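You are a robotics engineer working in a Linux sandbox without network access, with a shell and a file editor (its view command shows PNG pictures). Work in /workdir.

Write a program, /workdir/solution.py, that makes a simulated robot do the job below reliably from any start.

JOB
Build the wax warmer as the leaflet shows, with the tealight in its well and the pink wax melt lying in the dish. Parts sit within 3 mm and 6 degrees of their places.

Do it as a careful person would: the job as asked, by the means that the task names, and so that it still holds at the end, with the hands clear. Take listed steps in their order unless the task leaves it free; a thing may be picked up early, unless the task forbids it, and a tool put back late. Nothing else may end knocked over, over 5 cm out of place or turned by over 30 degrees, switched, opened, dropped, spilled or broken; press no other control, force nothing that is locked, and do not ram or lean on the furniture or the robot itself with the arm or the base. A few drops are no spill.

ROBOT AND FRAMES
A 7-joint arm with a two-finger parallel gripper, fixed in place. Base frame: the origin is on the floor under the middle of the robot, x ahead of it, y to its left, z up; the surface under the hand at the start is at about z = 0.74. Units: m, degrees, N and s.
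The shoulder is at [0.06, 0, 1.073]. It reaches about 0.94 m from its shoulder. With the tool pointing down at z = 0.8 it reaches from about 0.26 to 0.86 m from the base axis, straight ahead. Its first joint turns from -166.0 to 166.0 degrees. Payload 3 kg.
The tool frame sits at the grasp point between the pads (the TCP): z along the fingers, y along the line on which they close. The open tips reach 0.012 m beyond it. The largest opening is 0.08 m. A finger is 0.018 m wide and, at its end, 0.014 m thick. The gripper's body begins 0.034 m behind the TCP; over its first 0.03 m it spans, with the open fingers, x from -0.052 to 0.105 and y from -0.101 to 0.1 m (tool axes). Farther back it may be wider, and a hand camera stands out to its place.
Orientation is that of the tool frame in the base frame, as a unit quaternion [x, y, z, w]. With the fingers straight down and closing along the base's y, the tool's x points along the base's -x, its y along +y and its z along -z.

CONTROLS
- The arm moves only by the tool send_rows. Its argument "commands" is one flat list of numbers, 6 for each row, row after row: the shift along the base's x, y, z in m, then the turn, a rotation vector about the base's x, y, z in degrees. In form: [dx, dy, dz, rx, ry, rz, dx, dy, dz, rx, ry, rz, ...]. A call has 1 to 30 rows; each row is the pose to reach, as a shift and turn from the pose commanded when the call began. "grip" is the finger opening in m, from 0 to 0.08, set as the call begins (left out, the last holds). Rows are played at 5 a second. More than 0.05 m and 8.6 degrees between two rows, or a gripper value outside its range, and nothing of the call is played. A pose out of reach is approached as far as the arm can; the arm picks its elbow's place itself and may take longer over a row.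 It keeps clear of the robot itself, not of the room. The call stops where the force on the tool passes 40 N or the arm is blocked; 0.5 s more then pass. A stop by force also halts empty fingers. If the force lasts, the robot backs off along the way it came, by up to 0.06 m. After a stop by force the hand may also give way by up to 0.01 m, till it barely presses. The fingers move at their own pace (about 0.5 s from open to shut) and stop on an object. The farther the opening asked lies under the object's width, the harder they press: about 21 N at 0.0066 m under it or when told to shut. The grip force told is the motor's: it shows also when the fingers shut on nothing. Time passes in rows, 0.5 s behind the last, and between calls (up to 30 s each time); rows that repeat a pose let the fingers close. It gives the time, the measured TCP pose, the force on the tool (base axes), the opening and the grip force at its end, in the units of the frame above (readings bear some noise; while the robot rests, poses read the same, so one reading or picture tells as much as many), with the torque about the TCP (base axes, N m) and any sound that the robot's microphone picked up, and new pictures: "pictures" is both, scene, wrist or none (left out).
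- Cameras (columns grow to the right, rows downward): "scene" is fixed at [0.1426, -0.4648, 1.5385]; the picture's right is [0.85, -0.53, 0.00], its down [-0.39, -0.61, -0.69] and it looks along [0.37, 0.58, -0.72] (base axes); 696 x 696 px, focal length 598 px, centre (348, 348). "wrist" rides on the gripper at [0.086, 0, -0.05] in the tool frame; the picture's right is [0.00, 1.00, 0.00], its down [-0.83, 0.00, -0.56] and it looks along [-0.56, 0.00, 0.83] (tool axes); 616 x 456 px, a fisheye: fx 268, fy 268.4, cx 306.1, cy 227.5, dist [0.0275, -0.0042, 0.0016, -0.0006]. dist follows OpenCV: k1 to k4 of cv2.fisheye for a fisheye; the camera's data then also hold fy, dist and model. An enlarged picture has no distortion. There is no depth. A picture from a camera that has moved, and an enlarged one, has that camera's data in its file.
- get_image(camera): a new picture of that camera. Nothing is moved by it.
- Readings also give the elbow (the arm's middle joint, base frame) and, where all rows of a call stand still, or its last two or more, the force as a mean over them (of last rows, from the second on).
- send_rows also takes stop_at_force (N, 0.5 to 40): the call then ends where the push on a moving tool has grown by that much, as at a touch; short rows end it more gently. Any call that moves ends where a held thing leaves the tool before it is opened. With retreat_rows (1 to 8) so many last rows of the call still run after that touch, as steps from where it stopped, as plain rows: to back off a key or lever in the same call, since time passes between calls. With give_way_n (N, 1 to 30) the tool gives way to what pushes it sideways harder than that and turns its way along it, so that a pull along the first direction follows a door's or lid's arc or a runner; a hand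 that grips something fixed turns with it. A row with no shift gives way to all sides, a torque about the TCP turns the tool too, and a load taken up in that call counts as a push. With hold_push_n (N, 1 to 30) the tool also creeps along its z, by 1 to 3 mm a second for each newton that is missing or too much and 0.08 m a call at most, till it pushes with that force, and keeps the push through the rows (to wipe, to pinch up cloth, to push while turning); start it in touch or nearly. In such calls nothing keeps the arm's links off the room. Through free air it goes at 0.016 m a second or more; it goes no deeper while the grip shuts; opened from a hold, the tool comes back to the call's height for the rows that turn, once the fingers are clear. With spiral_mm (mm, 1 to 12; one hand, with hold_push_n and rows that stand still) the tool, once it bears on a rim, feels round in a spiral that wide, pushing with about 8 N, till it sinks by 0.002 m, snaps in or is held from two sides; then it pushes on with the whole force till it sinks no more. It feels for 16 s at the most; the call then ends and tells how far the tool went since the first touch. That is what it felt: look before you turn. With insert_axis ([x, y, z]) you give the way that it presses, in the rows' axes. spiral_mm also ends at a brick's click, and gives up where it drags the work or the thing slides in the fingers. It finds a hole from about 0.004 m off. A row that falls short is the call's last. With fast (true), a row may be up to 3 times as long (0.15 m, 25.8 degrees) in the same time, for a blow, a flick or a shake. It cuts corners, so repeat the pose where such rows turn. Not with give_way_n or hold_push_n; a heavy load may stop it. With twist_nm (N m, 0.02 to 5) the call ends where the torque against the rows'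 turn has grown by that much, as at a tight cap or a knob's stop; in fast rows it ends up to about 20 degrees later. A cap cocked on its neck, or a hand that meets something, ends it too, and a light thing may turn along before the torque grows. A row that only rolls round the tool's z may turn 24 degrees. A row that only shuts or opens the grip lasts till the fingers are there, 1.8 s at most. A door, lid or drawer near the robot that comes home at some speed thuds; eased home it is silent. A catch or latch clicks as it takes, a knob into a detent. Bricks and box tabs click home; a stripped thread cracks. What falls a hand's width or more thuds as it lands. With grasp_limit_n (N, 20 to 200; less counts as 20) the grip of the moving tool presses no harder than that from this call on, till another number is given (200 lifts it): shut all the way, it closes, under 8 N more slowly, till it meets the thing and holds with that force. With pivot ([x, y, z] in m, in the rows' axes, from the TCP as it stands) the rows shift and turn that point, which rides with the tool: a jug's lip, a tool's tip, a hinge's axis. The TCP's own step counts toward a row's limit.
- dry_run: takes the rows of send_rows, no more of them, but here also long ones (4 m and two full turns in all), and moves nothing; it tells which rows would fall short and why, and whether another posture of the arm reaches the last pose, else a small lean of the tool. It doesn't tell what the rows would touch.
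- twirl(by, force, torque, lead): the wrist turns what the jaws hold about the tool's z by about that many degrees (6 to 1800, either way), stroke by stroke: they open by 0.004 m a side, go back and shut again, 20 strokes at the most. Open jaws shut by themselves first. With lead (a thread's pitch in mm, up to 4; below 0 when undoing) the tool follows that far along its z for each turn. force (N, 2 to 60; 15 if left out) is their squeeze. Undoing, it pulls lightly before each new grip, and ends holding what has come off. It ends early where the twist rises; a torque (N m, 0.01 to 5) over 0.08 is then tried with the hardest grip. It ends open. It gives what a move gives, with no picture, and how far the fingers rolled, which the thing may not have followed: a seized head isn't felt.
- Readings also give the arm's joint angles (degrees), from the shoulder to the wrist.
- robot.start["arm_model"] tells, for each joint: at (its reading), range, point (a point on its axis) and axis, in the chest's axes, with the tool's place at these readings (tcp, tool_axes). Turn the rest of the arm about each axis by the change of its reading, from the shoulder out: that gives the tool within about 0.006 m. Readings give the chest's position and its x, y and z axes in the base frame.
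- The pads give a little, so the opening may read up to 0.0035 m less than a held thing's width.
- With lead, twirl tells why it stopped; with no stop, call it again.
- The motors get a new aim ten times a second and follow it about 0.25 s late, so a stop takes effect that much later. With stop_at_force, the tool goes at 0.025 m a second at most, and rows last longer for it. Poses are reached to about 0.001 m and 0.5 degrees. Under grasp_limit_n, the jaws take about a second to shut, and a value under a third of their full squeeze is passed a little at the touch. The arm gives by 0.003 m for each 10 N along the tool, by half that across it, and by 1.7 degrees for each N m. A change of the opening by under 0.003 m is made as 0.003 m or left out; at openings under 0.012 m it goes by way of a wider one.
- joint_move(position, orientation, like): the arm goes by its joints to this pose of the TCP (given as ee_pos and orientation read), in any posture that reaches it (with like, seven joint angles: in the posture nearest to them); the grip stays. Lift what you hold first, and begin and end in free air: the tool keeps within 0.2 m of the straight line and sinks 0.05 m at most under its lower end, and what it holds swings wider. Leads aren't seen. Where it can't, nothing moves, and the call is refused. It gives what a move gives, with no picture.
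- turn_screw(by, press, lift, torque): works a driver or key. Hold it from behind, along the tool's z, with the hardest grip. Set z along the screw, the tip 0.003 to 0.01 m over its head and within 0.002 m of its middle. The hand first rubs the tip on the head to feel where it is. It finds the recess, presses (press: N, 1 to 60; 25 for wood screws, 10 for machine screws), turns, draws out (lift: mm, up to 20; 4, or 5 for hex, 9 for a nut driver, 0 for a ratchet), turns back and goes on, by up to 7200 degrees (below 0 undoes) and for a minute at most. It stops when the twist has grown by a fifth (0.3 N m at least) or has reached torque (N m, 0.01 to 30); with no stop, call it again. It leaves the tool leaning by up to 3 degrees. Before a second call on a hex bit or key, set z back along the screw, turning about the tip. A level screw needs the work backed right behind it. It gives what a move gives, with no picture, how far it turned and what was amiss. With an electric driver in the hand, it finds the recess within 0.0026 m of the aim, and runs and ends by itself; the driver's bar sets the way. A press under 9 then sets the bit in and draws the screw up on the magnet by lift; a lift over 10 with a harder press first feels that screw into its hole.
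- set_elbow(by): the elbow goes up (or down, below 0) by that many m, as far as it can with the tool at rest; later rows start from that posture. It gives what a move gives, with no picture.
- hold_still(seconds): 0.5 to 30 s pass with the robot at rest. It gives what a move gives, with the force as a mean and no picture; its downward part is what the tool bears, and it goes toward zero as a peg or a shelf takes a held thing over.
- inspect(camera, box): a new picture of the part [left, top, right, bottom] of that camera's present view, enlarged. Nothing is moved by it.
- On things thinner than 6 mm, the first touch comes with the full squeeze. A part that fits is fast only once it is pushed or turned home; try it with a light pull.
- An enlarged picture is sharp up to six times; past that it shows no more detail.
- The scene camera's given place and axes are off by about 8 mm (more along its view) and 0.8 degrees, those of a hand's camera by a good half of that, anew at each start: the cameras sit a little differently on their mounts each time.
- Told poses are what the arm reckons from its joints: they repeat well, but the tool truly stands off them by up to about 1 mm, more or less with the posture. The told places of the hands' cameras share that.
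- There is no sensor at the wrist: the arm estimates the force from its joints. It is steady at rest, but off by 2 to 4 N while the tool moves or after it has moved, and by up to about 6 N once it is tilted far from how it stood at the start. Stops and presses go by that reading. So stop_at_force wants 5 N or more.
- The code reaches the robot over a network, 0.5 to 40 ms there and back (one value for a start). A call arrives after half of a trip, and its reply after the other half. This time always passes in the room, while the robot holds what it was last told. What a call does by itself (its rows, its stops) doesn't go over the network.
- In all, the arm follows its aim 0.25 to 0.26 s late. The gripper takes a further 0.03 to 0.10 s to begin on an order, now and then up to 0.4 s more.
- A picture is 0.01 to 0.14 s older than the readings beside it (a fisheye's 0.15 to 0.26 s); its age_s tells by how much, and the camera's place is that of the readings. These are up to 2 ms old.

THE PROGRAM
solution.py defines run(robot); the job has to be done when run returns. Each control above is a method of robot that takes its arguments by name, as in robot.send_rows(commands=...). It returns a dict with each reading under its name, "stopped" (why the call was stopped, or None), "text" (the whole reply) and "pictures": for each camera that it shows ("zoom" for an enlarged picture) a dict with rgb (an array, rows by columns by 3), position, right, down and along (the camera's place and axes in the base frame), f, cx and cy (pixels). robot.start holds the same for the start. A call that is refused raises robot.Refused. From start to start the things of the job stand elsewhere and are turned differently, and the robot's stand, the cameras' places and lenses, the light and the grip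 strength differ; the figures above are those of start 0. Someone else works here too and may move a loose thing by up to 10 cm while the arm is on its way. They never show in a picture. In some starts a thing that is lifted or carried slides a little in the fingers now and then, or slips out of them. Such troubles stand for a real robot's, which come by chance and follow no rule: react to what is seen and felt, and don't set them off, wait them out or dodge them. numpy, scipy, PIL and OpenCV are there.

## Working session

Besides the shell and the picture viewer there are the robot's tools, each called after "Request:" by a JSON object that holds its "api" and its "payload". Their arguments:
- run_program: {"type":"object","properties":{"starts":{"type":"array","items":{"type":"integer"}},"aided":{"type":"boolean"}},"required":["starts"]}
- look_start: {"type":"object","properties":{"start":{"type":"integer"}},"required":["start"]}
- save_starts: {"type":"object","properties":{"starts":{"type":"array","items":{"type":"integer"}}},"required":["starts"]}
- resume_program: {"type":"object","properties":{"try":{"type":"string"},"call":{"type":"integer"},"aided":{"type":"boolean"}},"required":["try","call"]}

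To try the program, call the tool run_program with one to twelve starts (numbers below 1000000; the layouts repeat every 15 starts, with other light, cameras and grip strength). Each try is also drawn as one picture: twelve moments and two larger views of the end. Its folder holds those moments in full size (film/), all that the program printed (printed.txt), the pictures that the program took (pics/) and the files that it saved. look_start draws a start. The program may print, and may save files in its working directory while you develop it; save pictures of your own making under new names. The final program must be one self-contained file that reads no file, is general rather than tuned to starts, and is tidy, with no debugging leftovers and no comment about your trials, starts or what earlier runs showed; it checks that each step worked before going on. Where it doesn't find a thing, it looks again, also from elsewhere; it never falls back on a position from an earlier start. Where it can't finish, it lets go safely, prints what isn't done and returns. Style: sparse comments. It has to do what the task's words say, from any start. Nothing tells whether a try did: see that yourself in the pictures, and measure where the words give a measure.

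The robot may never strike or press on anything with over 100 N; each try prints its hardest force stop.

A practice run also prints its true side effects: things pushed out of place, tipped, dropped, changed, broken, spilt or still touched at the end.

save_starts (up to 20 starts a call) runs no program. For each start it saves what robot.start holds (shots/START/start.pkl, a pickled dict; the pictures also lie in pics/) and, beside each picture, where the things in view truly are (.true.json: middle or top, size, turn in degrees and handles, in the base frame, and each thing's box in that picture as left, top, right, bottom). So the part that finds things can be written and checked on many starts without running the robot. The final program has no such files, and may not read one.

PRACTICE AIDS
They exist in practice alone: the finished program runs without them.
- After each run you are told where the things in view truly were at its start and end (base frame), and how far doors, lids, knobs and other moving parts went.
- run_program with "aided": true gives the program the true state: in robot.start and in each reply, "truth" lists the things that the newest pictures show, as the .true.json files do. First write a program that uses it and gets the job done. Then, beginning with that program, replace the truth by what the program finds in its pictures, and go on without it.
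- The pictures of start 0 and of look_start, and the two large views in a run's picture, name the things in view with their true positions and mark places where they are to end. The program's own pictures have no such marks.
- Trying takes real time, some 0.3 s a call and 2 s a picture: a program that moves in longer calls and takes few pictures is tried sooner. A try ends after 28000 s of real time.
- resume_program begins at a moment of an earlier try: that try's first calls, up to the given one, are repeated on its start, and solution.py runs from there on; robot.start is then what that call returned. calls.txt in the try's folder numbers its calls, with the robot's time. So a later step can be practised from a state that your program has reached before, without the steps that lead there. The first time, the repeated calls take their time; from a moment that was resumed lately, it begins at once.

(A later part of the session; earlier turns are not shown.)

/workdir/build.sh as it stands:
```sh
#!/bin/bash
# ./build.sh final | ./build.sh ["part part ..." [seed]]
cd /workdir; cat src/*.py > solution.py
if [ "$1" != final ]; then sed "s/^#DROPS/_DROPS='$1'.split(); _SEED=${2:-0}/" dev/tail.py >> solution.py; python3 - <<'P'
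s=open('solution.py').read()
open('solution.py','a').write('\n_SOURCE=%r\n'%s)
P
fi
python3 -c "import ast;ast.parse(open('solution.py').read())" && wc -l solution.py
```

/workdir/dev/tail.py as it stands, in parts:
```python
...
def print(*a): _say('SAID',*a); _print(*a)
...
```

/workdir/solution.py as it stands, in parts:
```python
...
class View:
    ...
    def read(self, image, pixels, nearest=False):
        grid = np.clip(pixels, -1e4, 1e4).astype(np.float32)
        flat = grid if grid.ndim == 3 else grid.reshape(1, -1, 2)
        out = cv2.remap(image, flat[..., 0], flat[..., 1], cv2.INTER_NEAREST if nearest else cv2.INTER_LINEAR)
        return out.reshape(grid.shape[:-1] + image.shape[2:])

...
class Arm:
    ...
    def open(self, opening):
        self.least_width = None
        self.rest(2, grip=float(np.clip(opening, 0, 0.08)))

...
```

```bash
cd /workdir && cat src/f_job.py
```

```text
ORDER = ['tealight', 'post1', 'post2', 'post3', 'ring', 'dish', 'melt']

# Its edges and their tolerance, the openings to take it and to let it go, the grip force, its widths when held,
# what carries it, and how deep it goes in.
Part = namedtuple('Part', 'edges tolerance opening release squeeze widths support depth')
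PARTS = {
    'tealight': Part(tealight_edges, 0.0005, 0.06, 0.048, 20, (0.032, 0.041), 'foot', WELL_DEPTH),
    'post': Part(post_edges, 0.0007, 0.027, 0.027, 40, (0.008, 0.015), 'foot', HOLE_DEPTH),
    'ring': Part(ring_edges, 0.0005, 0.044, 0.038, 40, (0.02, 0.031), 'foot', POST_H - POST_SHOULDER),
    'dish': Part(dish_edges, 0.0005, 0.024, 0.016, 30, (0.002, 0.012), 'ring', DISH_SEAT),
    'melt': Part(melt_edges, 0.0015, 0.056, 0.037, 20, (0.027, 0.037), 'dish', DISH_H - DISH_FLOOR),
}
TIPPED = {
    'tealight': PARTS['tealight']._replace(edges=tipped_edges('tealight', 'shade')),
    'dish': PARTS['dish']._replace(edges=tipped_edges('dish', 'teal edge'), opening=0.08, widths=(0.058, 0.078)),
    'melt': PARTS['melt']._replace(edges=tipped_edges('melt', 'pink edge')),
}

# For a held part: the edges that show, how far a fit may stray, how well it has to match, and the slides, rolls and
# swings that are tried if it does not.
Hold = namedtuple('Hold', 'edges spread needed moves')
SLIDES, ROLLS, SWINGS = np.arange(-0.004, 0.0241, 0.001), np.arange(-24, 25, 4), np.arange(-40, 41, 2)
HOLDS = {
    'tealight': Hold(wax_edges, [0.0005, 0.0003, 0.003, 1, 1, 1], 0.8, [(SLIDES, 0, 0)]),
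    'post': Hold(shaft_edges, [0.0005, 0.0003, 0.0001, 1, 2, 1], 0.8, [(SLIDES, 0, 0), (0, 0, SWINGS), (SLIDES, 0, SWINGS)]),
    'ring': Hold(ring_edges, [0.002, 0.001, 0.003, 3, 5, 2], 0.7, [(SLIDES[::2], ROLLS, SWINGS[::2])]),
    'dish': Hold(dish_edges, [0.002, 0.001, 0.003, 3, 5, 2], 0.7, [(SLIDES[::2], ROLLS, SWINGS[::2])]),
    'melt': Hold(melt_edges, [0.0005, 0.0003, 0.003, 1, 1, 1], 0.8, [(SLIDES, 0, 0)]),
}
LEVEL = np.array([0.01, 0.01, 0.0002, 0.1, 0.1, 6.0])
HOVER = 0.08


def tipped(name, T):
    return name in TIPPED and lean_of(T) > 55


def part_of(name, T):
    return TIPPED[name] if tipped(name, T) else PARTS[kind(name)]


def settled(name, T):
    """A measured pose, made exact where the part is plainly lying flat."""
    lean = 90 * round(lean_of(T) / 90)
    if abs(lean_of(T) - lean) > (15 if name == 'melt' else 8 if tipped(name, T) else 4):
        return T
    yaw = azimuth(T[:3, 2]) if lean else yaw_of(T)
    T = upright(middle_of(name, T), yaw) @ turn('y', lean) @ shift(z=-half_height(name))
    lowest = bottom_of(name, T)
    for level, within in ((TABLE, 0.004), (TABLE + REST_H, 0.004 * (name == 'ring')), (TABLE + FOOT_H, 0.002)):
        if abs(lowest - level) < within:
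            return shift(z=level - lowest) @ T
    return T


class Mover:
    """Takes the hand about among the things."""

    def __init__(self, robot):
        self.arm = Arm(robot)
        self.world = World()

    def cost(self, tools, opening, touching=(), rise=0.0):
        cost = self.arm.strain(tools) + self.arm.strain(shift(z=rise) @ tools) / 2
        usable = np.isfinite(cost)
        if usable.any():
            room = self.world.room(tools[usable], opening, touching, load=False)
            cost[usable] += np.where(room > 0.001, 5 * (1 - ramp(room, 0.002, 0.03)) ** 2, np.inf)
        return cost

    def travel(self, goal):
        """Goes up, over and down, drawing back towards the robot where the way is tight."""
        arm, start = self.arm, self.arm.aim
        hang = max(self.world.hang(T, arm.opening) for T in (start, goal))
        floor = max(self.world.tallest(start, goal) + 0.02 + hang, min(start[2, 3], goal[2, 3]))
        ends = self.world.room(np.array([at_height(T, max(floor, T[2, 3])) for T in (start, goal)]), arm.opening)
        wanted = min(0.018, ends.min() - 0.002)

        def drawn_back(T, by):
            out = (place_of(T) - arm.shoulder) * [1, 1, 0]
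            return pose(-unit(out) * np.clip(norm(out) - 0.34, 0, by)) @ T
        best = -np.inf, None
        for up, first, last in sorted(itertools.product((0, 0.05, 0.12), (0, 0.06, 0.15), (0, 0.06, 0.15)), key=sum):
            a, b = (at_height(T, max(floor + up, T[2, 3])) for T in (start, goal))
            stops = [start, a, drawn_back(a, first), drawn_back(b, last), b, goal]
            legs = [arm.line(*pair) for pair in zip(stops, stops[1:])]
            path = np.concatenate(legs)
            room = self.world.room(np.concatenate(legs[1:4]), arm.opening).min()
            room -= 0.002 * np.sum(np.isinf(arm.strain(path)))
            best = max(best, (room, path), key=lambda option: option[0])
            if room >= wanted:
                break
        if best[0] < min(wanted, 0.0):
            raise Trouble('there is no clear way')
        if not arm.follow(best[1], 0.15 if self.world.held else 0.22):
            raise Blocked(arm.reading['stopped'])

    def look_at(self, point, distance=0.11, roll=None):
        """Holds the hand over a point, with its last joint near the given angle or near where it is."""
        arm = self.arm
        tilts = np.repeat([0, -12, 12, -25, 25], 24)
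        tools = np.concatenate([pose(point) @ spun(np.arange(0, 360, 15)) @ tilted(t) @ shift(z=-distance)
                                for t in tilts[::24]])
        rolls = arm.posture(tools)[3]
        cost = self.cost(tools, arm.opening) + abs(tilts) / 20
        cost += abs(rolls - arm.roll) / 90 if roll is None else abs(rolls - roll) / 10
        if np.isinf(cost.min()):
            raise Trouble('there is no place to look from')
        self.travel(tools[cost.argmin()])


class Finder(Mover):
    """Keeps track of where the things are."""

    def __init__(self, robot):
        super().__init__(robot)
        self.eyes = Eyes(robot, self.arm)
        self.done = []
        self.holes = {}
        self.grip, self.unsure = None, False
        scene = View(robot.start['pictures']['scene'])
        self.middle = scene.eye + scene.T[:3, 2] * (TABLE - scene.eye[2]) / scene.T[2, 2]

    def survey(self, radius=0.45):
        """Views of the table from three places and from the fixed camera."""
        world, arm = self.world, self.arm
        scene = self.eyes.scene()
        if world.leaflet is None:
            score, leaflet = find_leaflet(scene)
            world.leaflet = leaflet if score > 0.5 else None
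        angles = azimuth(self.middle) + np.array([-28, 0, 28])
        views = []
        for angle in angles if azimuth(place_of(arm.aim)) < angles[1] else angles[::-1]:
            self.travel(upright(heading(angle) * radius + UP * 1.03, angle) @ DOWN)
            views.append(self.eyes.wide())
        self.eyes.table_colour = views[1].table_colour
        return views + [scene]

    def without_lookalikes(self, view, name):
        world = self.world
        bodies = [] if world.leaflet is None else leaflet_face(world.leaflet)
        if kind(name) == 'post':
            bodies += [body_of(n, T) for n, T in world.poses.items() if kind(n) == 'post' and n != name]
        if name == 'lump':
            bodies += [body_of(n, T) for n, T in world.poses.items() if n != 'tealight']
        if world.held:
            bodies.append(body_of(world.held[0], self.arm.tool @ world.held[1]))
        return view.without(bodies, 0.003 + 0.008 * view.pixel_size(self.middle) / 0.002)

    def sightings(self, views, name):
        """Places where the views show a thing, those that most of them agree on first."""
        z = TABLE + (REST_H if name == 'ring' else 0)
        found = [(score, T, view) for view in views
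                 for score, T in search(self.without_lookalikes(view, name), name, self.middle, 0.62, z)
                 if 0.25 < norm(T[:2, 3]) < 1.0]
        places = []
        while found:
            votes = [sum(s for s, other, _ in found if gap(T, other) < 0.04) for _, T, _ in found]
            agreed = [f for f, vote in zip(found, votes) if vote > max(votes) - 1e-6]
            places.append(min(agreed, key=lambda f: norm(place_of(f[1]) - f[2].eye))[1])
            found = [f for f in found if gap(f[1], places[-1]) > 0.04]
        return places

    def take_stock(self, views, names):
        score, leaflet = max(map(find_leaflet, views[:-1]), key=lambda s: s[0])
        if score > 0.6:
            self.world.leaflet = leaflet
        for name in names:
            for T in self.sightings(views, name)[:1]:
                self.note(name, T)

    def note(self, name, T):
        """Takes down a thing's pose, keeping count of which hole or slot is which."""
        world = self.world
        period = {'holder': 180, 'foot': 120, 'ring': 120}.get(name)
        if period and name in world.poses:
            T = T @ turn('z', period * round(wrap(yaw_of(world.poses[name]) - yaw_of(T)) / period))
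        new = name not in world.poses
        if name in self.done and gap(T, world.poses[name]) > 0.005:
            world.put('foot', pose((place_of(T) - place_of(world.poses[name])) * [1, 1, 0]) @ world.poses['foot'])
        world.put(name, T)
        if name == 'holder' and new:
            for i, slot in enumerate(slot_places()):
                world.attach(f'post{i + 1}', T @ pose(slot), 'holder')

    def note_rest(self, view):
        poses = self.world.poses
        rest = find_rest(view, poses['ring'])
        if rest is not None and ('rest' not in poses or gap(rest, poses['rest']) > 0.008
                                 or abs(wrap(yaw_of(rest) - yaw_of(poses['rest']), 180)) > 8):
            poses['rest'] = rest

    def unblocked(self, view, name):
        """The view without the load and the taller things, which may hide part of this one."""
        world = self.world
        T = world.poses[name]
        hidden = [body_of(n, P) for n, P in world.poses.items()
                  if n != name and top_of(n, P) > middle_of(name, T)[2] + 0.004
                  and not (name == 'foot' and n in self.holes) and not (name == 'melt' and n == 'dish')
                  and not (name == 'tealight' and n == 'foot')]
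        if world.held:
            hidden.append(body_of(world.held[0], self.arm.tool @ world.held[1]))
        return view.without(hidden, 0.002)

    def fit(self, name, view, guess, reach=0.005):
        if name == 'foot':
            return Fit(view, lambda eye: foot_edges(eye, not self.done, self.holes.values()), guess, LEVEL, reach)
        if name == 'holder':
            return Fit(view, holder_edges, guess, LEVEL, reach, tolerance=0.001)
        part, frame = PARTS[kind(name)], pose(middle_of(name, guess))
        if name == 'ring':
            spread = LEVEL + ([0, 0, 0.001, 0, 0, -5.99] if name in self.done else [0, 0, 0.003, 1, 1, -5.99])
            rough = Fit(view, plain_ring_edges, guess, spread, reach, frame)
            if name in self.done:
                return rough
            turned = find_ring_holes(view, rough.T, np.arange(-60, 60, 1.0))
            return Fit(view, ring_edges, turned, spread + [0, 0, 0, 0, 0, 6], 0.002)
        spread = LEVEL + [0, 0, 0.001 * (name == 'dish'), 0, 0, 0]
        return Fit(view, part_of(name, guess).edges, guess, spread, reach, frame, part.tolerance)

    def measure(self, name):
        """Measures a thing from where the hand is, also if it has been moved; tells whether it was found."""
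        last = self.world.poses[name]
        needed = {'holder': 0.82, 'tealight': 0.66, 'melt': 0.7}.get(name, 0.6)

        def close_look(guess):
            view = self.unblocked(self.eyes.close_up(body_of(name, guess), 0.011), name)
            fit = best_fit(lambda T: self.fit(name, view, T), guess)
            if fit.good(needed):
                self.note(name, fit.T)
                if name == 'ring' and abs(fit.T[2, 3] - TABLE - REST_H) < 0.004:
                    self.note_rest(view)
            return fit.good(needed)
        if close_look(last):
            return True
        if lean_of(last) > 5 or kind(name) == 'post':
            return False
        wide = self.unblocked(self.eyes.wide(), name)
        for _, guess in search(wide, name, place_of(last), 0.14, last[2, 3]):
            if name == 'foot':
                guess = find_foot_holes(wide, guess, bool(self.holes))[1]
            if close_look(self.fit(name, wide, guess, 0.008).T):
                return True
        return False

    def examine(self, name, guess):
        """Looks for a part near the guess, however it lies, then measures it closely; tells whether it was found."""
        views = self.two_views(name, guess, self.eyes.wide)
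        if kind(name) == 'post' and self.find_in_socket(name, views):
            return True
        middles = self.meeting_points(views, name, middle_of(name, guess), bottom_of(name, guess))
        share, T = max([self.best_pose(name, views, [guess])] + [self.best_pose(name, views, [], p) for p in middles],
                       key=lambda found: found[0])
        if share < 0.45:
            return False
        views = self.two_views(name, T, lambda: self.eyes.close_up(body_of(name, T), 0.015))
        share, T = self.best_pose(name, views, [T], middle_of(name, T))
        other = end_for_end(name, T)
        if name == 'tealight' and wick_shows(views, other) > wick_shows(views, T):
            share, T = self.best_pose(name, views, [other])
        elif name == 'melt' and lean_of(T) > 91:
            T = other
        if share < 0.58:
            return False
        self.world.forget(name)
        self.note(name, T)
        return True

    def two_views(self, name, T, look):
        views = []
        for first in (True, False):
            roll = self.arm.roll
            self.look_at(middle_of(name, T), 0.14, None if first else roll - 110 * np.sign(roll - np.mean(self.arm.roll_range)))
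            views.append(self.without_lookalikes(look(), name))
        return views

    def best_pose(self, name, views, guesses, middle=None):
        """The pose that suits the views best, from these guesses and from all ways to lie about a middle."""
        def fit(T, reach):
            part = part_of(name, T)
            model = plain_ring_edges if name == 'ring' else part.edges
            return joint_fit(views, model, T, half_height(name), part.tolerance, reach)
        fits = [fit(T, reach) for T in guesses for reach in (0.002, 0.008)]
        if middle is not None:
            rough = post_directions(views, middle) if kind(name) == 'post' else ways_to_lie(name, middle)
            fits += [fit(T, 0.008) for T in rough]
        share, T = max(fits, key=lambda found: found[0])
        T = settled(name, T)
        x, y, z = apply(inv(self.world.poses['foot']), middle_of(name, T))
        sunk = bottom_of(name, T) < TABLE - 0.004 or np.hypot(x, y) < FOOT_R - 0.005 and z < FOOT_H - 0.003
        return 0.0 if sunk else share, T

    def meeting_points(self, views, name, centre, height):
        """Where both views show something that may be the part, on the table or up to this height."""
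        names = [name] + ['lump'] * (name == 'tealight')
        levels = np.arange(max(height, TABLE), TABLE - 0.02, -0.03)
        seen = [[middle_of(name, T) for z, sought in itertools.product(levels, names)
                 for _, T in search(view, sought, centre, 0.12, z, 0.35 if name == 'ring' else 0.8)] for view in views]
        points = []
        for p, miss in sorted((crossing(views, pair) for pair in itertools.product(*seen)), key=lambda c: c[1]):
            if miss < 0.012 and -0.015 < p[2] - TABLE < 0.15 and all(norm(p - other) > 0.006 for other in points):
                points.append(p)
        return points[:5]

    def find_in_socket(self, name, views):
        """Whether the views show a post in a slot of the holder or a hole of the foot that was empty."""
        world = self.world
        taken = [place_of(T) for n, T in world.poses.items() if kind(n) == 'post' and n != name]
        sockets = [('foot', p, HOLE_DEPTH) for p in hole_places(FOOT_H - HOLE_DEPTH)]
        sockets += [('holder', p, HOLDER_DEPTH) for p in slot_places() if 'holder' in world.poses]
        for parent, place, depth in sockets:
            T = world.poses[parent] @ pose(place)
            mouth = apply(T, [UP * depth])
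            if all(norm(p - place_of(T)) > 0.01 for p in taken) and min(standing_posts(v, mouth) for v in views) > 0.5:
                world.attach(name, T, parent)
                return True
        return False

    def find(self, name):
        """Goes and measures a thing, looking again from elsewhere if need be."""
        world = self.world
        places = [world.poses[name]] if name in world.poses else []
        for radius in (0.58, 0.4, 0.5, None):
            for T in places:
                if name in ('foot', 'holder') or name in self.done:
                    before = world.poses.get(name, T)
                    self.note(name, at_height(T, before[2, 3]))
                    self.look_at(np.r_[T[:2, 3], top_of(name, before)], 0.13)
                    if self.measure(name):
                        return
                    self.note(name, before)
                elif self.examine(name, T):
                    return
            if radius:
                views = self.survey(radius)
                places = self.sightings(views, name)[:3]
                if name == 'tealight':
                    places += self.sightings(views, 'lump')[:2]
                if kind(name) in PARTS and name not in self.done:
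                    places.append(world.fallen(name, place_of(world.poses['foot'])))
        raise Trouble(f'the {kind(name)} was not found')

    def calibrate(self):
        """Measures the foot from all sides, which shows how the hand camera really sits."""
        spread = [0.01, 0.01, 0.005, 0.5, 0.5, 6]
        for radius in (0.45, 0.53, 0.38):
            views, fits = self.survey(radius), []
            self.take_stock(views, ['foot', 'holder'])
            if 'foot' not in self.world.poses:
                continue
            for roll in (70, -10, -90, -170):
                self.look_at(place_of(self.world.poses['foot']) + UP * FOOT_H, 0.11, roll)
                wide = self.unblocked(self.eyes.wide(), 'foot')
                last = fits[-1].T if fits else self.world.poses['foot']
                places = [last] + [T for _, T in search(wide, 'foot', place_of(last), 0.14, last[2, 3])]
                fit = max((Fit(wide, foot_edges, find_foot_holes(wide, T)[1], spread, 0.006) for T in places),
                          key=lambda f: f.count)
                view = self.unblocked(self.eyes.close_up(body_of('foot', fit.T)), 'foot')
                fit = Fit(view, foot_edges, fit.T, spread)
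                if fit.good(0.6, 60):
                    fits = [f for f in fits if gap(f.T, fit.T) < 0.02] + [fit]
                    self.note('foot', upright(np.r_[fit.T[:2, 3], TABLE], yaw_of(fit.T)))
            if len(fits) >= 3:
                far = [Fit(view, foot_edges, fits[-1].T, spread, 0.008) for view in views[:-1]]
                foot, slack = self.eyes.calibrate([f for f in far if f.good(0.6, 60)] + fits)
                self.note('foot', foot)
                if slack < 0.002:
                    for view in views[:-1]:
                        self.eyes.correct(view)
                    return views
        raise Trouble('the foot could not be measured')

    def measure_load(self):
        """Measures how the load lies in the fingers; it may have slid down or swung about the pads."""
        name, view, tool = self.world.held[0], self.eyes.wide(), self.arm.tool
        hold, frame, known = HOLDS[kind(name)], pad_frame(tool), tool @ self.grip

        def fit(T):
            return Fit(view, hold.edges, T, hold.spread, 0.003, frame, PARTS[kind(name)].tolerance)
        best = fit(known)
        for move in hold.moves if best.evenness < hold.needed else []:
            other = max(map(fit, scan(view, hold.edges, known, frame, move)), key=lambda f: f.evenness)
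            if other.evenness > best.evenness + 0.1 and other.good(0.6):
                best = other
        if not best.good(0.5):
            return False
        if gap(best.T, known) > 0.0025 or turn_size(best.T, known) > 4:
            self.grip, self.unsure = inv(tool) @ best.T, kind(name) == 'post'
        self.world.held = name, inv(tool) @ best.T if name in ('ring', 'dish') else self.grip
        return True

    def note_touch(self, height):
        """Corrects the held post's pose: its end touches at this height, on the line along which it was seen."""
        name, grip = self.world.held
        tool, eye = self.arm.tool, place_of(self.eyes.camera)
        T = tool @ grip
        end = eye + (place_of(T) - eye) * (height - eye[2]) / (T[2, 3] - eye[2])
        pinched = apply(T, UP * apply(inv(T), place_of(pad_frame(tool)))[2])
        self.grip, self.unsure = inv(tool) @ pose(end) @ pointing(unit(pinched - end)), False
        self.world.held = name, self.grip

    def measure_post_end(self, seat):
        """Looks closely at the end of the held post and the hole below it, and corrects both."""
        world, tool = self.world, self.arm.tool
        name, grip = world.held
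        T, hole = tool @ grip, seat @ shift(z=HOLE_DEPTH)
        view = self.eyes.close_up(np.vstack([apply(P, circle(POST_R, 0)) for P in (T, hole, T @ shift(z=0.02))]))
        end = Fit(view, shaft_edges, T, [0.0003, 0.0003, 1e-6, 1, 3, 0.01], 0.003, pad_frame(tool), 0.0003)
        mouth = Fit(view.without([body_of(name, end.T)], 0.0005), lambda eye: [rim(HOLE_R, 0, 'dim', 96)], hole,
                    [0.001, 0.001, 1e-6, 0.01, 0.01, 0.01], 0.002, tolerance=0.0003)
        if end.good(0.8):
            world.held = name, inv(tool) @ end.T
        if mouth.good(0.8, 40):
            world.put('foot', pose(place_of(mouth.T) - place_of(hole)) @ world.poses['foot'])
```

```bash
cd /workdir && cat src/g_build.py
```

```text
def grip_pose(name, tilt, side=1, deep=True):
    """The tool's pose in the frame of the part that it holds."""
    if name == 'ring':
        return shift(0, side * (RING_R + RING_BORE) / 2, tip_depth(tilt) + (-0.007 if deep else 0.0012)) @ tilted(tilt)
    if name == 'dish':
        return shift(0, side * 0.0393, DISH_H - 0.001) @ turn('x', -side * DISH_FLARE) @ tilted(tilt)
    tips = {'tealight': WELL_DEPTH + 0.002, 'post': 0.05, 'melt': 0.009}[kind(name)]
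    return shift(z=tips + tip_depth(tilt)) @ tilted(tilt)


def askew(grip):
    """Whether a part is held too far across the fingers to be set in."""
    return lean_of(DOWN @ grip) > 43


class Builder(Finder):
    """Takes the parts one by one and sets them in."""

    def __init__(self, robot):
        super().__init__(robot)
        self.refused = robot.Refused
        self.table_places = np.array([np.r_[self.middle[:2], TABLE]])
        self.failed = []
        self.lost = set()
        self.in_the_way = []

    def seats(self, name):
        """The free places for a part, by the number of their hole; the one to fill first comes first."""
        support = self.world.poses[PARTS[kind(name)].support]
        if kind(name) == 'post':
            places = apply(support, hole_places(FOOT_H - HOLE_DEPTH))
            free = sorted(set(range(3)) - set(self.holes.values()), key=lambda i: -norm(places[i, :2]))
            return {i: upright(places[i]) for i in free}
        height = {'tealight': FOOT_H - WELL_DEPTH, 'ring': FOOT_H - HOLE_DEPTH + POST_SHOULDER,
                  'dish': RING_H - DISH_SEAT, 'melt': DISH_FLOOR}[name]
        middle = place_of(support)
        if name == 'melt':
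            middle = middle + np.clip(place_of(self.world.poses['ring']) - middle, -0.0015, 0.0015) * [0.5, 0.5, 0]
        return {None: upright(middle + UP * height, yaw_of(support))}

    def seat(self, name):
        return next(iter(self.seats(name).values()))

    def spins(self, T, grip):
        """Tool poses that hold a round part at T, the first one facing as the tool now does."""
        now = azimuth(self.arm.aim[:3, 1]) - azimuth((T @ inv(grip))[:3, 1])
        return T @ spun(now + np.arange(0, 360, 10.0)) @ inv(grip)

    def shunned(self, tools):
        """A handicap for poses like those in which something has already gone wrong."""
        return sum(1.5 * ((turn_size(tools, T) < 25) & (norm(place_of(tools) - place_of(T), axis=1) < 0.03))
                   for T in self.failed)

    def release(self, name):
        return 0.08 if self.arm.opening > 0.056 else max(PARTS[kind(name)].release, self.arm.opening + 0.004)

    def free_places(self, name):
        """The roomiest places on the part of the table where things were seen to stand."""
        room = np.minimum(self.world.clearance(self.table_places, name), 0.13)
        room -= 0.1 * abs(norm(self.table_places[:, :2], axis=1) - 0.58)
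        return self.table_places[np.argsort(-room)[:6]]

    def standings(self, name, grip):
        """Tool poses that put a part on a free place, as nearly upright as can be, and their costs."""
        holds = self.spins(np.eye(4), grip)[::2]
        if askew(grip):
            level = min(range(-70, 30), key=lambda t: abs((tilted(t) @ grip)[2, 2]))
            for tilt in (-70, -60, -55, -50, -40, 15, 25) if name in TIPPED else [level]:
                T = pose(-middle_of(name, tilted(tilt) @ grip)) @ tilted(tilt)
                holds = np.concatenate([holds, spun(np.arange(0, 360, 30)) @ shift(z=-bottom_of(name, T @ grip)) @ T])
        if name == 'ring':
            holds = np.array([at_height(T, max(T[2, 3], FINGER_TIP + 0.003)) for T in holds])
        places = self.free_places(name)
        tools = np.concatenate([pose(p) @ holds for p in places])
        handicap = np.arange(len(places))[:, None] * 0.1 + [lean_of(T @ grip) / 2 for T in holds]
        cost = self.cost(tools, self.release(name), [name, 'table'], HOVER)
        return tools, cost + self.shunned(tools) + handicap.ravel()

    def placings(self, name, grip):
        """Tool poses that set a part in, and their costs."""
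        if askew(grip):
            return self.standings(name, grip)
        part, seat = PARTS[kind(name)], self.seat(name)
        tools = seat @ spun([0, 120, 240]) @ inv(grip) if name == 'ring' else self.spins(seat, grip)
        touching = ['foot'] if kind(name) in ('tealight', 'post') else self.done
        return tools, self.cost(tools, part.release, touching + [name], part.depth + 0.04) + self.shunned(tools)

    def grips(self, name):
        """Ways to take a part as it lies: a handicap, and tool poses that all hold it alike."""
        T = self.world.poses[name]
        if kind(name) == 'post' and lean_of(T) > 30:
            alongs, tilts = (0.06, 0.07, 0.05, 0.042, 0.025, 0.008), (20, 10, 0, -25, -38, -45)
            for along, tilt, way in itertools.product(alongs, tilts, (180, 0)):
                at = apply(T, UP * along) + UP * (tip_depth(tilt) - POST_R + 0.0017)
                handicap = abs(along - 0.06) * 40 + abs(tilt - 20) / 60
                yield handicap, np.array([upright(at, azimuth(T[:3, 2]) + way) @ tilted(tilt)])
            return
        if tipped(name, T):
            middle = middle_of(name, T)
            yaws = np.arange(0, 360, 10) if lean_of(T) > 165 else [azimuth(T[:3, 2])]
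            heights = [0.013] if name == 'dish' else [0.002, 0.008]
            for tips, tilt, way in itertools.product(heights, (27, 22, 15, 0, -20, -38), (180, 0)):
                above = max(0.002, bottom_of(name, T) + tips + tip_depth(tilt) - middle[2])
                reach = tilted(tilt) @ shift(z=-above / np.cos(np.radians(tilt)))
                yield tips * 500, pose(middle) @ spun(np.add(yaws, way)) @ reach
            return
        sides = (1, -1) if name in ('ring', 'dish') else (1,)
        for deep, tilt, side in itertools.product((True, False)[:1 + (name == 'ring')], (0, 10, -10, 19, -20, -30, -38), sides):
            picks = self.spins(T, inv(grip_pose(name, tilt, side, deep)))
            if name == 'ring' and deep:
                picks = picks[~self.over_rails(picks)]
            if len(picks):
                yield abs(tilt) / 12 + 3 * (not deep), picks

    def over_rails(self, tools):
        """Whether fingers that reach below the ring would meet its rest."""
        poses = self.world.poses
        if 'rest' not in poses:
            return np.full(len(tools), abs(poses['ring'][2, 3] - TABLE - REST_H) < 0.004)
        reach = PARTS['ring'].opening / 2 + 0.016
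        fingers = np.vstack([box((-0.011, 0.011), (side * 0.012, side * reach), (0.004, 0.012), 0.004) for side in (-1, 1)])
        tools = inv(poses['rest']) @ tools
        p = fingers @ tools[:, :3, :3].swapaxes(1, 2) + tools[:, None, :3, 3]
        return np.any((abs(p[..., 0]) < REST_L / 2 + 0.003) & (abs(abs(p[..., 1]) - RAIL_OFFSET) < RAIL_W / 2 + 0.003)
                      & (p[..., 2] < REST_H + 0.001), axis=1)

    def plan(self, name):
        """The best pose to take a part in, with a view to setting it in afterwards."""
        arm, T = self.arm, self.world.poses[name]
        part = part_of(name, T)
        touching = [name, 'table', self.world.parents.get(name)] + ['rest'] * (name == 'ring')
        tips = np.vstack(finger_blocks(part.opening))
        best = np.inf, None
        for handicap, picks in self.grips(name):
            if handicap >= best[0]:
                continue
            cost = handicap + self.cost(picks, part.opening, touching, HOVER) + self.shunned(picks)
            cost += np.minimum(turn_size(picks, arm.aim) / 20, 0.4)
            cost[(picks[:, 2, :3] @ tips.T).min(1) + picks[:, 2, 3] < TABLE] = np.inf
            places = None
            for i in np.argsort(cost):
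                if cost[i] >= best[0]:
                    break
                if places is None or name == 'ring':
                    places, costs = self.placings(name, inv(picks[i]) @ T)
                total = cost[i] + np.min(costs + abs(arm.posture(places)[3] - arm.posture(picks[i])[3]) / 150)
                best = min(best, (total, picks[i]), key=lambda option: option[0])
        if best[1] is None:
            raise Hemmed(f'the {kind(name)} cannot be reached')
        return best[1]

    def approach(self, name):
        """Brings the open fingers just over a part, looking on the way whether it is still there."""
        arm, world = self.arm, self.world
        unclear = None
        for _ in range(8):
            thing = world.parents.get(name, name)
            self.travel(shift(z=HOVER) @ self.plan(name))
            if not self.measure(thing) and (unclear is None or gap(unclear, world.poses[name]) > 0.002):
                self.find(thing)
                unclear = world.poses[name]
                continue
            pick, T = self.plan(name), world.poses[name]
            if gap(shift(z=HOVER) @ pick, arm.aim) > 0.02 or turn_size(pick, arm.aim) > 5:
                continue
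            above = top_of(name, T) + 0.008 + world.hang(pick, arm.opening)
            arm.move(at_height(pick, above))
            seen = self.measure(thing)
            if gap(world.poses[name], T) < 0.004 and (seen or unclear is not None and gap(unclear, T) < 0.002):
                pick = pose((middle_of(name, world.poses[name]) - middle_of(name, T)) * [1, 1, 0]) @ pick
                arm.move(at_height(pick, above))
                return pick
            unclear = None if seen else T
        raise Trouble(f'the {kind(name)} would not stay in one place')

    def pick(self, name):
        arm, world = self.arm, self.world
        part = part_of(name, world.poses[name])
        arm.open(part.opening)
        pick = self.approach(name)
        if arm.feel(pick) > 0.002:
            raise Missed(f'the fingers met something on the way to the {kind(name)}', pick)
        arm.shut(part.squeeze)
        if not part.widths[0] < arm.opening < part.widths[1]:
            raise Missed(f'the fingers did not close on the {kind(name)}', pick)
        self.grip, self.unsure = inv(pick) @ world.poses[name], False
        world.held = name, self.grip
        world.forget(name)
        arm.least_width = part.widths[0] * 0.7
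        arm.rise(0.025, 0.04)

    def best_placing(self, name, loyalty):
        tools, cost = self.placings(name, self.world.held[1])
        if np.isinf(cost.min()):
            raise Trouble(f'the place for the {kind(name)} cannot be reached')
        turning = abs(self.arm.posture(tools)[3] - self.arm.roll) / 150
        return tools[np.argmin(cost + turning + np.minimum(turn_size(tools, self.arm.aim) / 20, 1) * loyalty)]

    def line_up(self, name):
        """Brings the load just over its place, measuring both on the way; gives the pose to lower it to."""
        arm, part = self.arm, PARTS[kind(name)]
        high, low = shift(z=part.depth + 0.03), shift(z=part.depth + 0.008)
        goal, trusted = self.best_placing(name, 0), False
        for _ in range(6):
            if askew(self.world.held[1]):
                break
            if self.unsure:
                self.touch_down()
                goal = self.best_placing(name, 0)
            self.travel(high @ goal)
            if not self.measure(part.support) and not trusted:
                self.find(part.support)
                trusted = True
            if not self.measure_load():
                raise Missed(f'it is not clear how the {kind(name)} lies in the fingers', goal)
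            goal = self.best_placing(name, 2)
            if gap(high @ goal, arm.aim) > 0.02 or turn_size(goal, arm.aim) > 8 or self.unsure:
                continue
            arm.move(high @ goal, 0.05)
            if arm.feel(low @ goal) > 0.003:
                continue
            arm.rest()
            self.measure(part.support)
            self.measure_load()
            if kind(name) == 'post':
                self.measure_post_end(self.seat(name))
            goal = self.best_placing(name, 100)
            if gap(low @ goal, arm.aim) < 0.004 and not self.unsure:
                return goal
        raise Missed(f'the {kind(name)} could not be lined up', goal)

    def lower(self, name, goal):
        """Sets the load in. It creeps through the mouth of its place, since at speed the arm strays sideways."""
        arm, part = self.arm, PARTS[kind(name)]

        def short():
            return arm.tool[2, 3] - goal[2, 3]
        arm.move(shift(z=part.depth + 0.004) @ goal, 0.05)
        if part.support == 'foot':
            arm.feel(shift(z=part.depth - 0.005) @ goal, speed=0.003)
        if short() < part.depth - 0.002 or part.support != 'foot':
            arm.feel(shift(z=0.001 if name == 'melt' else -0.003) @ goal, speed=0.012)
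        if short() > min(0.004, part.depth / 2):
            if kind(name) == 'post':
                arm.feel(shift(z=-0.003) @ goal, 12, 0.006)
            elif part.support == 'foot':
                arm.rest(3, hold_push_n=8, spiral_mm=3, insert_axis=[0, 0, -1])
        if short() > min(0.006, part.depth * 0.7):
            self.unsure = kind(name) == 'post' and abs(short() - part.depth) > 0.0015
            raise Missed(f'the {kind(name)} did not go in', goal)
        if name == 'ring' and self.measure_load() and lean_of(arm.tool @ self.world.held[1]) > 3:
            raise Missed('the ring hangs on a pin', goal)

    def let_go(self):
        arm, world = self.arm, self.world
        name, grip = world.held
        T = arm.tool @ grip
        arm.open(self.release(name))
        world.held = None
        world.put(name, T)
        arm.move(at_height(arm.aim, top_of(name, T) + 0.045), 0.08)

    def touch_down(self):
        """Lowers the load onto a free place of the table. One camera cannot tell a post's slide from a swing; this can."""
        arm, world = self.arm, self.world
        name = world.held[0]

        def place(near=None):
            tools, cost = self.standings(name, world.held[1])
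            if np.isinf(cost.min()):
                raise Trouble(f'there is no place to put the {kind(name)} down')
            if near is not None:
                cost += turn_size(tools, near) / 5 + norm(place_of(tools) - place_of(near), axis=1) * 100
            return tools[cost.argmin()]
        goal = place()
        for _ in range(3):
            self.travel(shift(z=0.04) @ goal)
            standing = kind(name) == 'post' and lean_of(goal @ world.held[1]) < 10
            if standing and self.measure_load():
                goal = place(goal)
                self.travel(shift(z=0.03) @ goal)
            arm.feel(shift(z=0.025 if self.unsure else 0.005) @ goal)
            touched = arm.feel(shift(z=-0.025 if self.unsure else -0.006) @ goal, speed=0.008) > 0.001
            if standing and touched:
                self.note_touch(TABLE)
            if not standing or lean_of(arm.tool @ world.held[1]) < 3.5:
                return
            goal = place(goal)

    def put_down(self):
        name = self.world.held[0]
        self.touch_down()
        self.let_go()
        self.lost.add(name)
        self.in_the_way = [other for other in self.in_the_way if other != name]

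    def push_clear(self, name):
        """Pushes a part with the shut fingers towards a free place."""
        arm, world, T = self.arm, self.world, self.world.poses[name]
        middle, body, free = middle_of(name, T), body_of(name, T), self.free_places(name)
        lying = kind(name) == 'post' and lean_of(T) > 30
        ways = heading(azimuth(T[:3, 2]) + np.arange(0, 360, 90 if lying else 45))
        holds = np.concatenate([shift(z=tip_depth(t)) @ spun(np.arange(0, 360, 20)) @ tilted(t) for t in (0, -25)])
        best = np.inf, None, None
        for way, aside, length in itertools.product(ways, (0, -0.008, 0.008, -0.032, 0.032), (0.018, 0.04, 0.07)):
            if abs(aside) > ((body - middle) @ np.cross(UP, way)).max() + 0.003:
                continue
            swept = body + np.linspace(0.3, 1, 4)[:, None, None] * way * length
            if world.clearance(swept, name).min() < min(world.clearance(body, name).min(), 0.002) - 0.002:
                continue
            start = middle + way * (((body - middle) @ way).min() - 0.02) + np.cross(UP, way) * aside
            tools = pose([*start[:2], max(bottom_of(name, T), TABLE) + 0.003]) @ holds
            stroke = way * (length + 0.008)
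            cost = np.max([self.cost(pose(stroke * t) @ tools, 0, [name, 'table'], HOVER) for t in (0, 0.5, 1)], 0)
            cost += self.shunned(tools) + 100 * norm((free - middle - way * length)[:, :2], axis=1).min() + 50 * abs(aside)
            best = min(best, (cost.min(), tools[cost.argmin()], stroke), key=lambda option: option[0])
        _, tool, stroke = best
        if tool is None or bottom_of(name, T) > TABLE + 0.03:
            raise Trouble(f'the {kind(name)} cannot be pushed clear')
        self.failed.append(tool)
        arm.shut()
        self.travel(shift(z=HOVER) @ tool)
        if arm.feel(tool) < 0.002:
            arm.feel(pose(stroke) @ tool)
            world.put(name, pose(place_of(arm.aim) - place_of(tool) - unit(stroke) * 0.008) @ T)
            arm.move(pose(-unit(stroke) * 0.004) @ arm.aim)

    def slide_melt(self):
        """Draws the melt to the middle of the dish with the shut fingertips resting on it."""
        arm, world = self.arm, self.world
        T = world.poses['melt']
        way = (place_of(self.seat('melt')) - place_of(T)) * [1, 1, 0]
        tools = pose(place_of(T) + UP * (MELT_H + FINGER_TIP)) @ spun(np.arange(0, 360, 15)) @ DOWN
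        tool = tools[np.argmin(self.cost(tools, 0, self.done + ['melt'], HOVER) + turn_size(tools, arm.aim) / 150)]
        arm.shut()
        self.travel(shift(z=0.03) @ tool)
        arm.feel(shift(z=0.003) @ tool)
        arm.feel(shift(z=-0.004) @ tool, 5, 0.003)
        arm.follow(arm.line(arm.aim, pose(way) @ arm.aim), 0.005, hold_push_n=5)
        arm.rise(0.04, 0.05)
        world.put('melt', pose(way) @ T)
        arm.open(PARTS['melt'].release)

    def sits_right(self, name):
        """Whether a part is known to be in one of its places; if so it counts as set in."""
        T = self.world.poses[name]
        for hole, seat in self.seats(name).items():
            off = middle_of(name, T) - middle_of(name, seat)
            if norm(off[:2]) < 0.0024 and -0.004 < off[2] < 0.0025 and lean_of(T) < (2.5 if name == 'ring' else 4):
                self.world.attach(name, seat, 'foot')
                self.done.append(name)
                if hole is not None:
                    self.holes[name] = hole
                return True
        return False

    def confirm(self, name):
        """Looks whether a part that was let go is in its place, from two more sides if in doubt."""
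        part = PARTS[kind(name)]
        self.measure(part.support)
        seat = self.seat(name)
        view = self.eyes.close_up(body_of(name, seat))
        model = {'post': lambda eye: post_edges(eye, HOLE_DEPTH), 'tealight': wax_edges,
                 'ring': plain_ring_edges}.get(kind(name), part.edges)
        free = [0.003, 0.003, 0.003, 3, 3, 0.01]
        spread = {'post': [0.0005, 0.0005, 0.004, 1, 1, 0.01], 'ring': free, 'dish': free}.get(kind(name), LEVEL)
        fit = Fit(view, model, seat, spread, 0.004, tolerance=part.tolerance)
        if fit.good(0.6) and fit.evenness > 0.6 and (name != 'tealight' or wick_shows([view], fit.T) > 0):
            self.world.put(name, fit.T)
            if self.sits_right(name):
                return
        self.find(name)
        self.measure(part.support)
        if not self.sits_right(name):
            raise Trouble(f'the {kind(name)} does not sit right')

    def install(self, name):
        """Takes a part one step on: into its place, or onto the table if it is in the way or held askew."""
        world = self.world
        if not world.held:
            if name in self.lost or name not in world.poses:
                self.find(name)
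                self.lost.discard(name)
            if name not in self.in_the_way and self.sits_right(name):
                return
            if name == 'melt' and lean_of(world.poses[name]) < 30 and gap(world.poses[name], self.seat(name)) < 0.022:
                self.slide_melt()
            else:
                self.pick(name)
        if world.held:
            if name in self.in_the_way or askew(world.held[1]):
                return self.put_down()
            self.lower(name, self.line_up(name))
            self.let_go()
        if name == 'melt':
            self.confirm(self.done.pop())
        self.confirm(name)

    def make_room(self, name):
        """A part that has fallen between the posts is freed by taking the nearest one out again, any other by a push."""
        poses = self.world.poses
        middle = middle_of(name, poses[name])
        if 'ring' in self.done or not self.holes or norm((middle - place_of(poses['foot']))[:2]) > FOOT_R + 0.015:
            return self.push_clear(name)
        post = min(self.holes, key=lambda n: norm(place_of(poses[n]) - middle))
        self.in_the_way = [post] + (self.in_the_way or [name])
        self.done.remove(post)
        del self.holes[post]

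    def recover(self, name, trouble):
        """Gets the hand clear after a step went wrong, and marks what has to be looked for again."""
        arm, world = self.arm, self.world
        if isinstance(trouble, Missed):
            self.failed.append(trouble.tool)
        if arm.least_width:
            with suppress(Dropped):
                return arm.rise(0.04, 0.05)
        if world.held:
            world.put(name, world.fallen(name, middle_of(name, arm.tool @ world.held[1])))
            world.held = None
        self.lost.add(name)
        if isinstance(trouble, Hemmed):
            self.make_room(name)
        else:
            arm.open(self.release(name))
        arm.rise(0.04, 0.05)

    @property
    def to_do(self):
        return [name for name in ORDER if name not in self.done]

    def build(self):
        self.take_stock(self.calibrate(), ['holder', 'tealight', 'ring', 'dish', 'melt'])
        places = [np.r_[T[:2, 3], TABLE] for name, T in self.world.poses.items() if kind(name) != 'post']
        self.table_places = np.mean(list(itertools.combinations_with_replacement(places, 3)), axis=1)
        tries, last = dict.fromkeys(ORDER, 0), None
        while self.to_do:
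            name = (self.in_the_way + self.to_do)[0]
            tries[name] += 1
            if tries[name] > 14:
                raise last or Trouble(f'the {kind(name)} could not be turned upright')
            try:
                if self.world.held and tries[name] % 4 == 0:
                    self.put_down()
                else:
                    self.install(name)
            except (Trouble, self.refused) as trouble:
                last = trouble
                with suppress(Trouble, self.refused):
                    self.recover(name, trouble)

    def withdraw(self):
        """Sets down what is still held and takes the hand clear."""
        arm = self.arm
        with suppress(Trouble, self.refused):
            if self.world.held and arm.least_width:
                arm.rise(0.04, 0.05)
                self.put_down()
        with suppress(Trouble, self.refused):
            if arm.least_width:
                arm.feel(at_height(arm.aim, TABLE))
                self.let_go()
            arm.rise(0.08)


def run(robot):
    builder = Builder(robot)
    try:
        builder.build()
    except Exception as trouble:
        print(f'Stopped: {trouble}. Not set in: {", ".join(builder.to_do)}.')
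    builder.withdraw()
```

```bash
cd /workdir && cp -r src /tmp/src_pretidy && ./build.sh final && awk 'length>120 {print FILENAME":"FNR": "length": "$0}' src/*.py && python3 - <<'P'
import ast,re,collections
s=open('solution.py').read()
t=ast.parse(s)
defs=[]
for n in ast.walk(t):
    if isinstance(n,(ast.FunctionDef,ast.ClassDef)): defs.append(n.name)
for n in t.body:
    if isinstance(n,ast.Assign):
        for tg in n.targets:
            for m in ast.walk(tg):
                if isinstance(m,ast.Name): defs.append(m.id)
    if isinstance(n,(ast.Import,ast.ImportFrom)):
        for a in n.names: defs.append(a.asname or a.name)
loads=collections.Counter()
for n in ast.walk(t):
    if isinstance(n,ast.Name) and isinstance(n.ctx,ast.Load): loads[n.id]+=1
    if isinstance(n,ast.Attribute) and isinstance(n.ctx,ast.Load): loads[n.attr]+=1
print('unused defs',[d for d in set(defs) if not loads[d]])
stores={n.attr for n in ast.walk(t) if isinstance(n,ast.Attribute) and isinstance(n.ctx,ast.Store)}
print('unused attrs',[a for a in stores if not loads[a]])
for f in ast.walk(t):
    if isinstance(f,ast.FunctionDef):
        st={n.id for n in ast.walk(f) if isinstance(n,ast.Name) and isinstance(n.ctx,ast.Store)}|{a.arg for a in f.args.args}
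        ld={n.id for n in ast.walk(f) if isinstance(n,ast.Name) and isinstance(n.ctx,ast.Load)}
        u=st-ld-{'_','self'}
        if u: print(f.name,u)
for k in re.findall(r"^    '([a-z ]+)': lambda v",s,re.M):
    if s.count("'%s'"%k)<2: print('map unused',k)
P
```

```text
2082 solution.py
src/b_view.py:157: 128:             points, *rest = outline(solid([(POST_R, 0), (POST_R, POST_SHOULDER - HOLE_DEPTH)]) + hole, eye, 'gold edge', 0.0025)
src/b_view.py:209: 121:         return [outline(solid(profile), eye, colour, 0.0015)] + [rim(*end, 'shade', keep=wall_seen(eye)) for end in ends]
src/b_view.py:310: 128:         fits = [Fit(view, model, T, spread * [1, 1, 1, 1, 1, 0.001] * reach / 0.008, reach, frame, tolerance) for view in views]
src/c_search.py:170: 130:     start = max((np.array([0, 0, 0, a, e]) for a in range(0, 360, 8) for e in (0, 15, 30, 50, 70, 88)), key=lambda x: score(x)[0])
src/d_arm.py:92: 122:         swivel = np.degrees(np.arccos(np.clip(np.sum(bend * (below * np.cos(angle) - along * np.sin(angle)), -1), -1, 1)))
src/f_job.py:27: 125:     'post': Hold(shaft_edges, [0.0005, 0.0003, 0.0001, 1, 2, 1], 0.8, [(SLIDES, 0, 0), (0, 0, SWINGS), (SLIDES, 0, SWINGS)]),
src/f_job.py:275: 128:             self.look_at(middle_of(name, T), 0.14, None if first else roll - 110 * np.sign(roll - np.mean(self.arm.roll_range)))
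src/g_build.py:110: 128:         for deep, tilt, side in itertools.product((True, False)[:1 + (name == 'ring')], (0, 10, -10, 19, -20, -30, -38), sides):
src/g_build.py:123: 124:         fingers = np.vstack([box((-0.011, 0.011), (side * 0.012, side * reach), (0.004, 0.012), 0.004) for side in (-1, 1)])
src/g_build.py:266: 123:         """Lowers the load onto a free place of the table. One camera cannot tell a post's slide from a swing; this can."""
src/g_build.py:317: 123:             cost += self.shunned(tools) + 100 * norm((free - middle - way * length)[:, :2], axis=1).min() + 50 * abs(aside)
src/g_build.py:402: 121:         """A part that has fallen between the posts is freed by taking the nearest one out again, any other by a push."""
unused defs ['run']
unused attrs []
wax_edges {'eye'}
```

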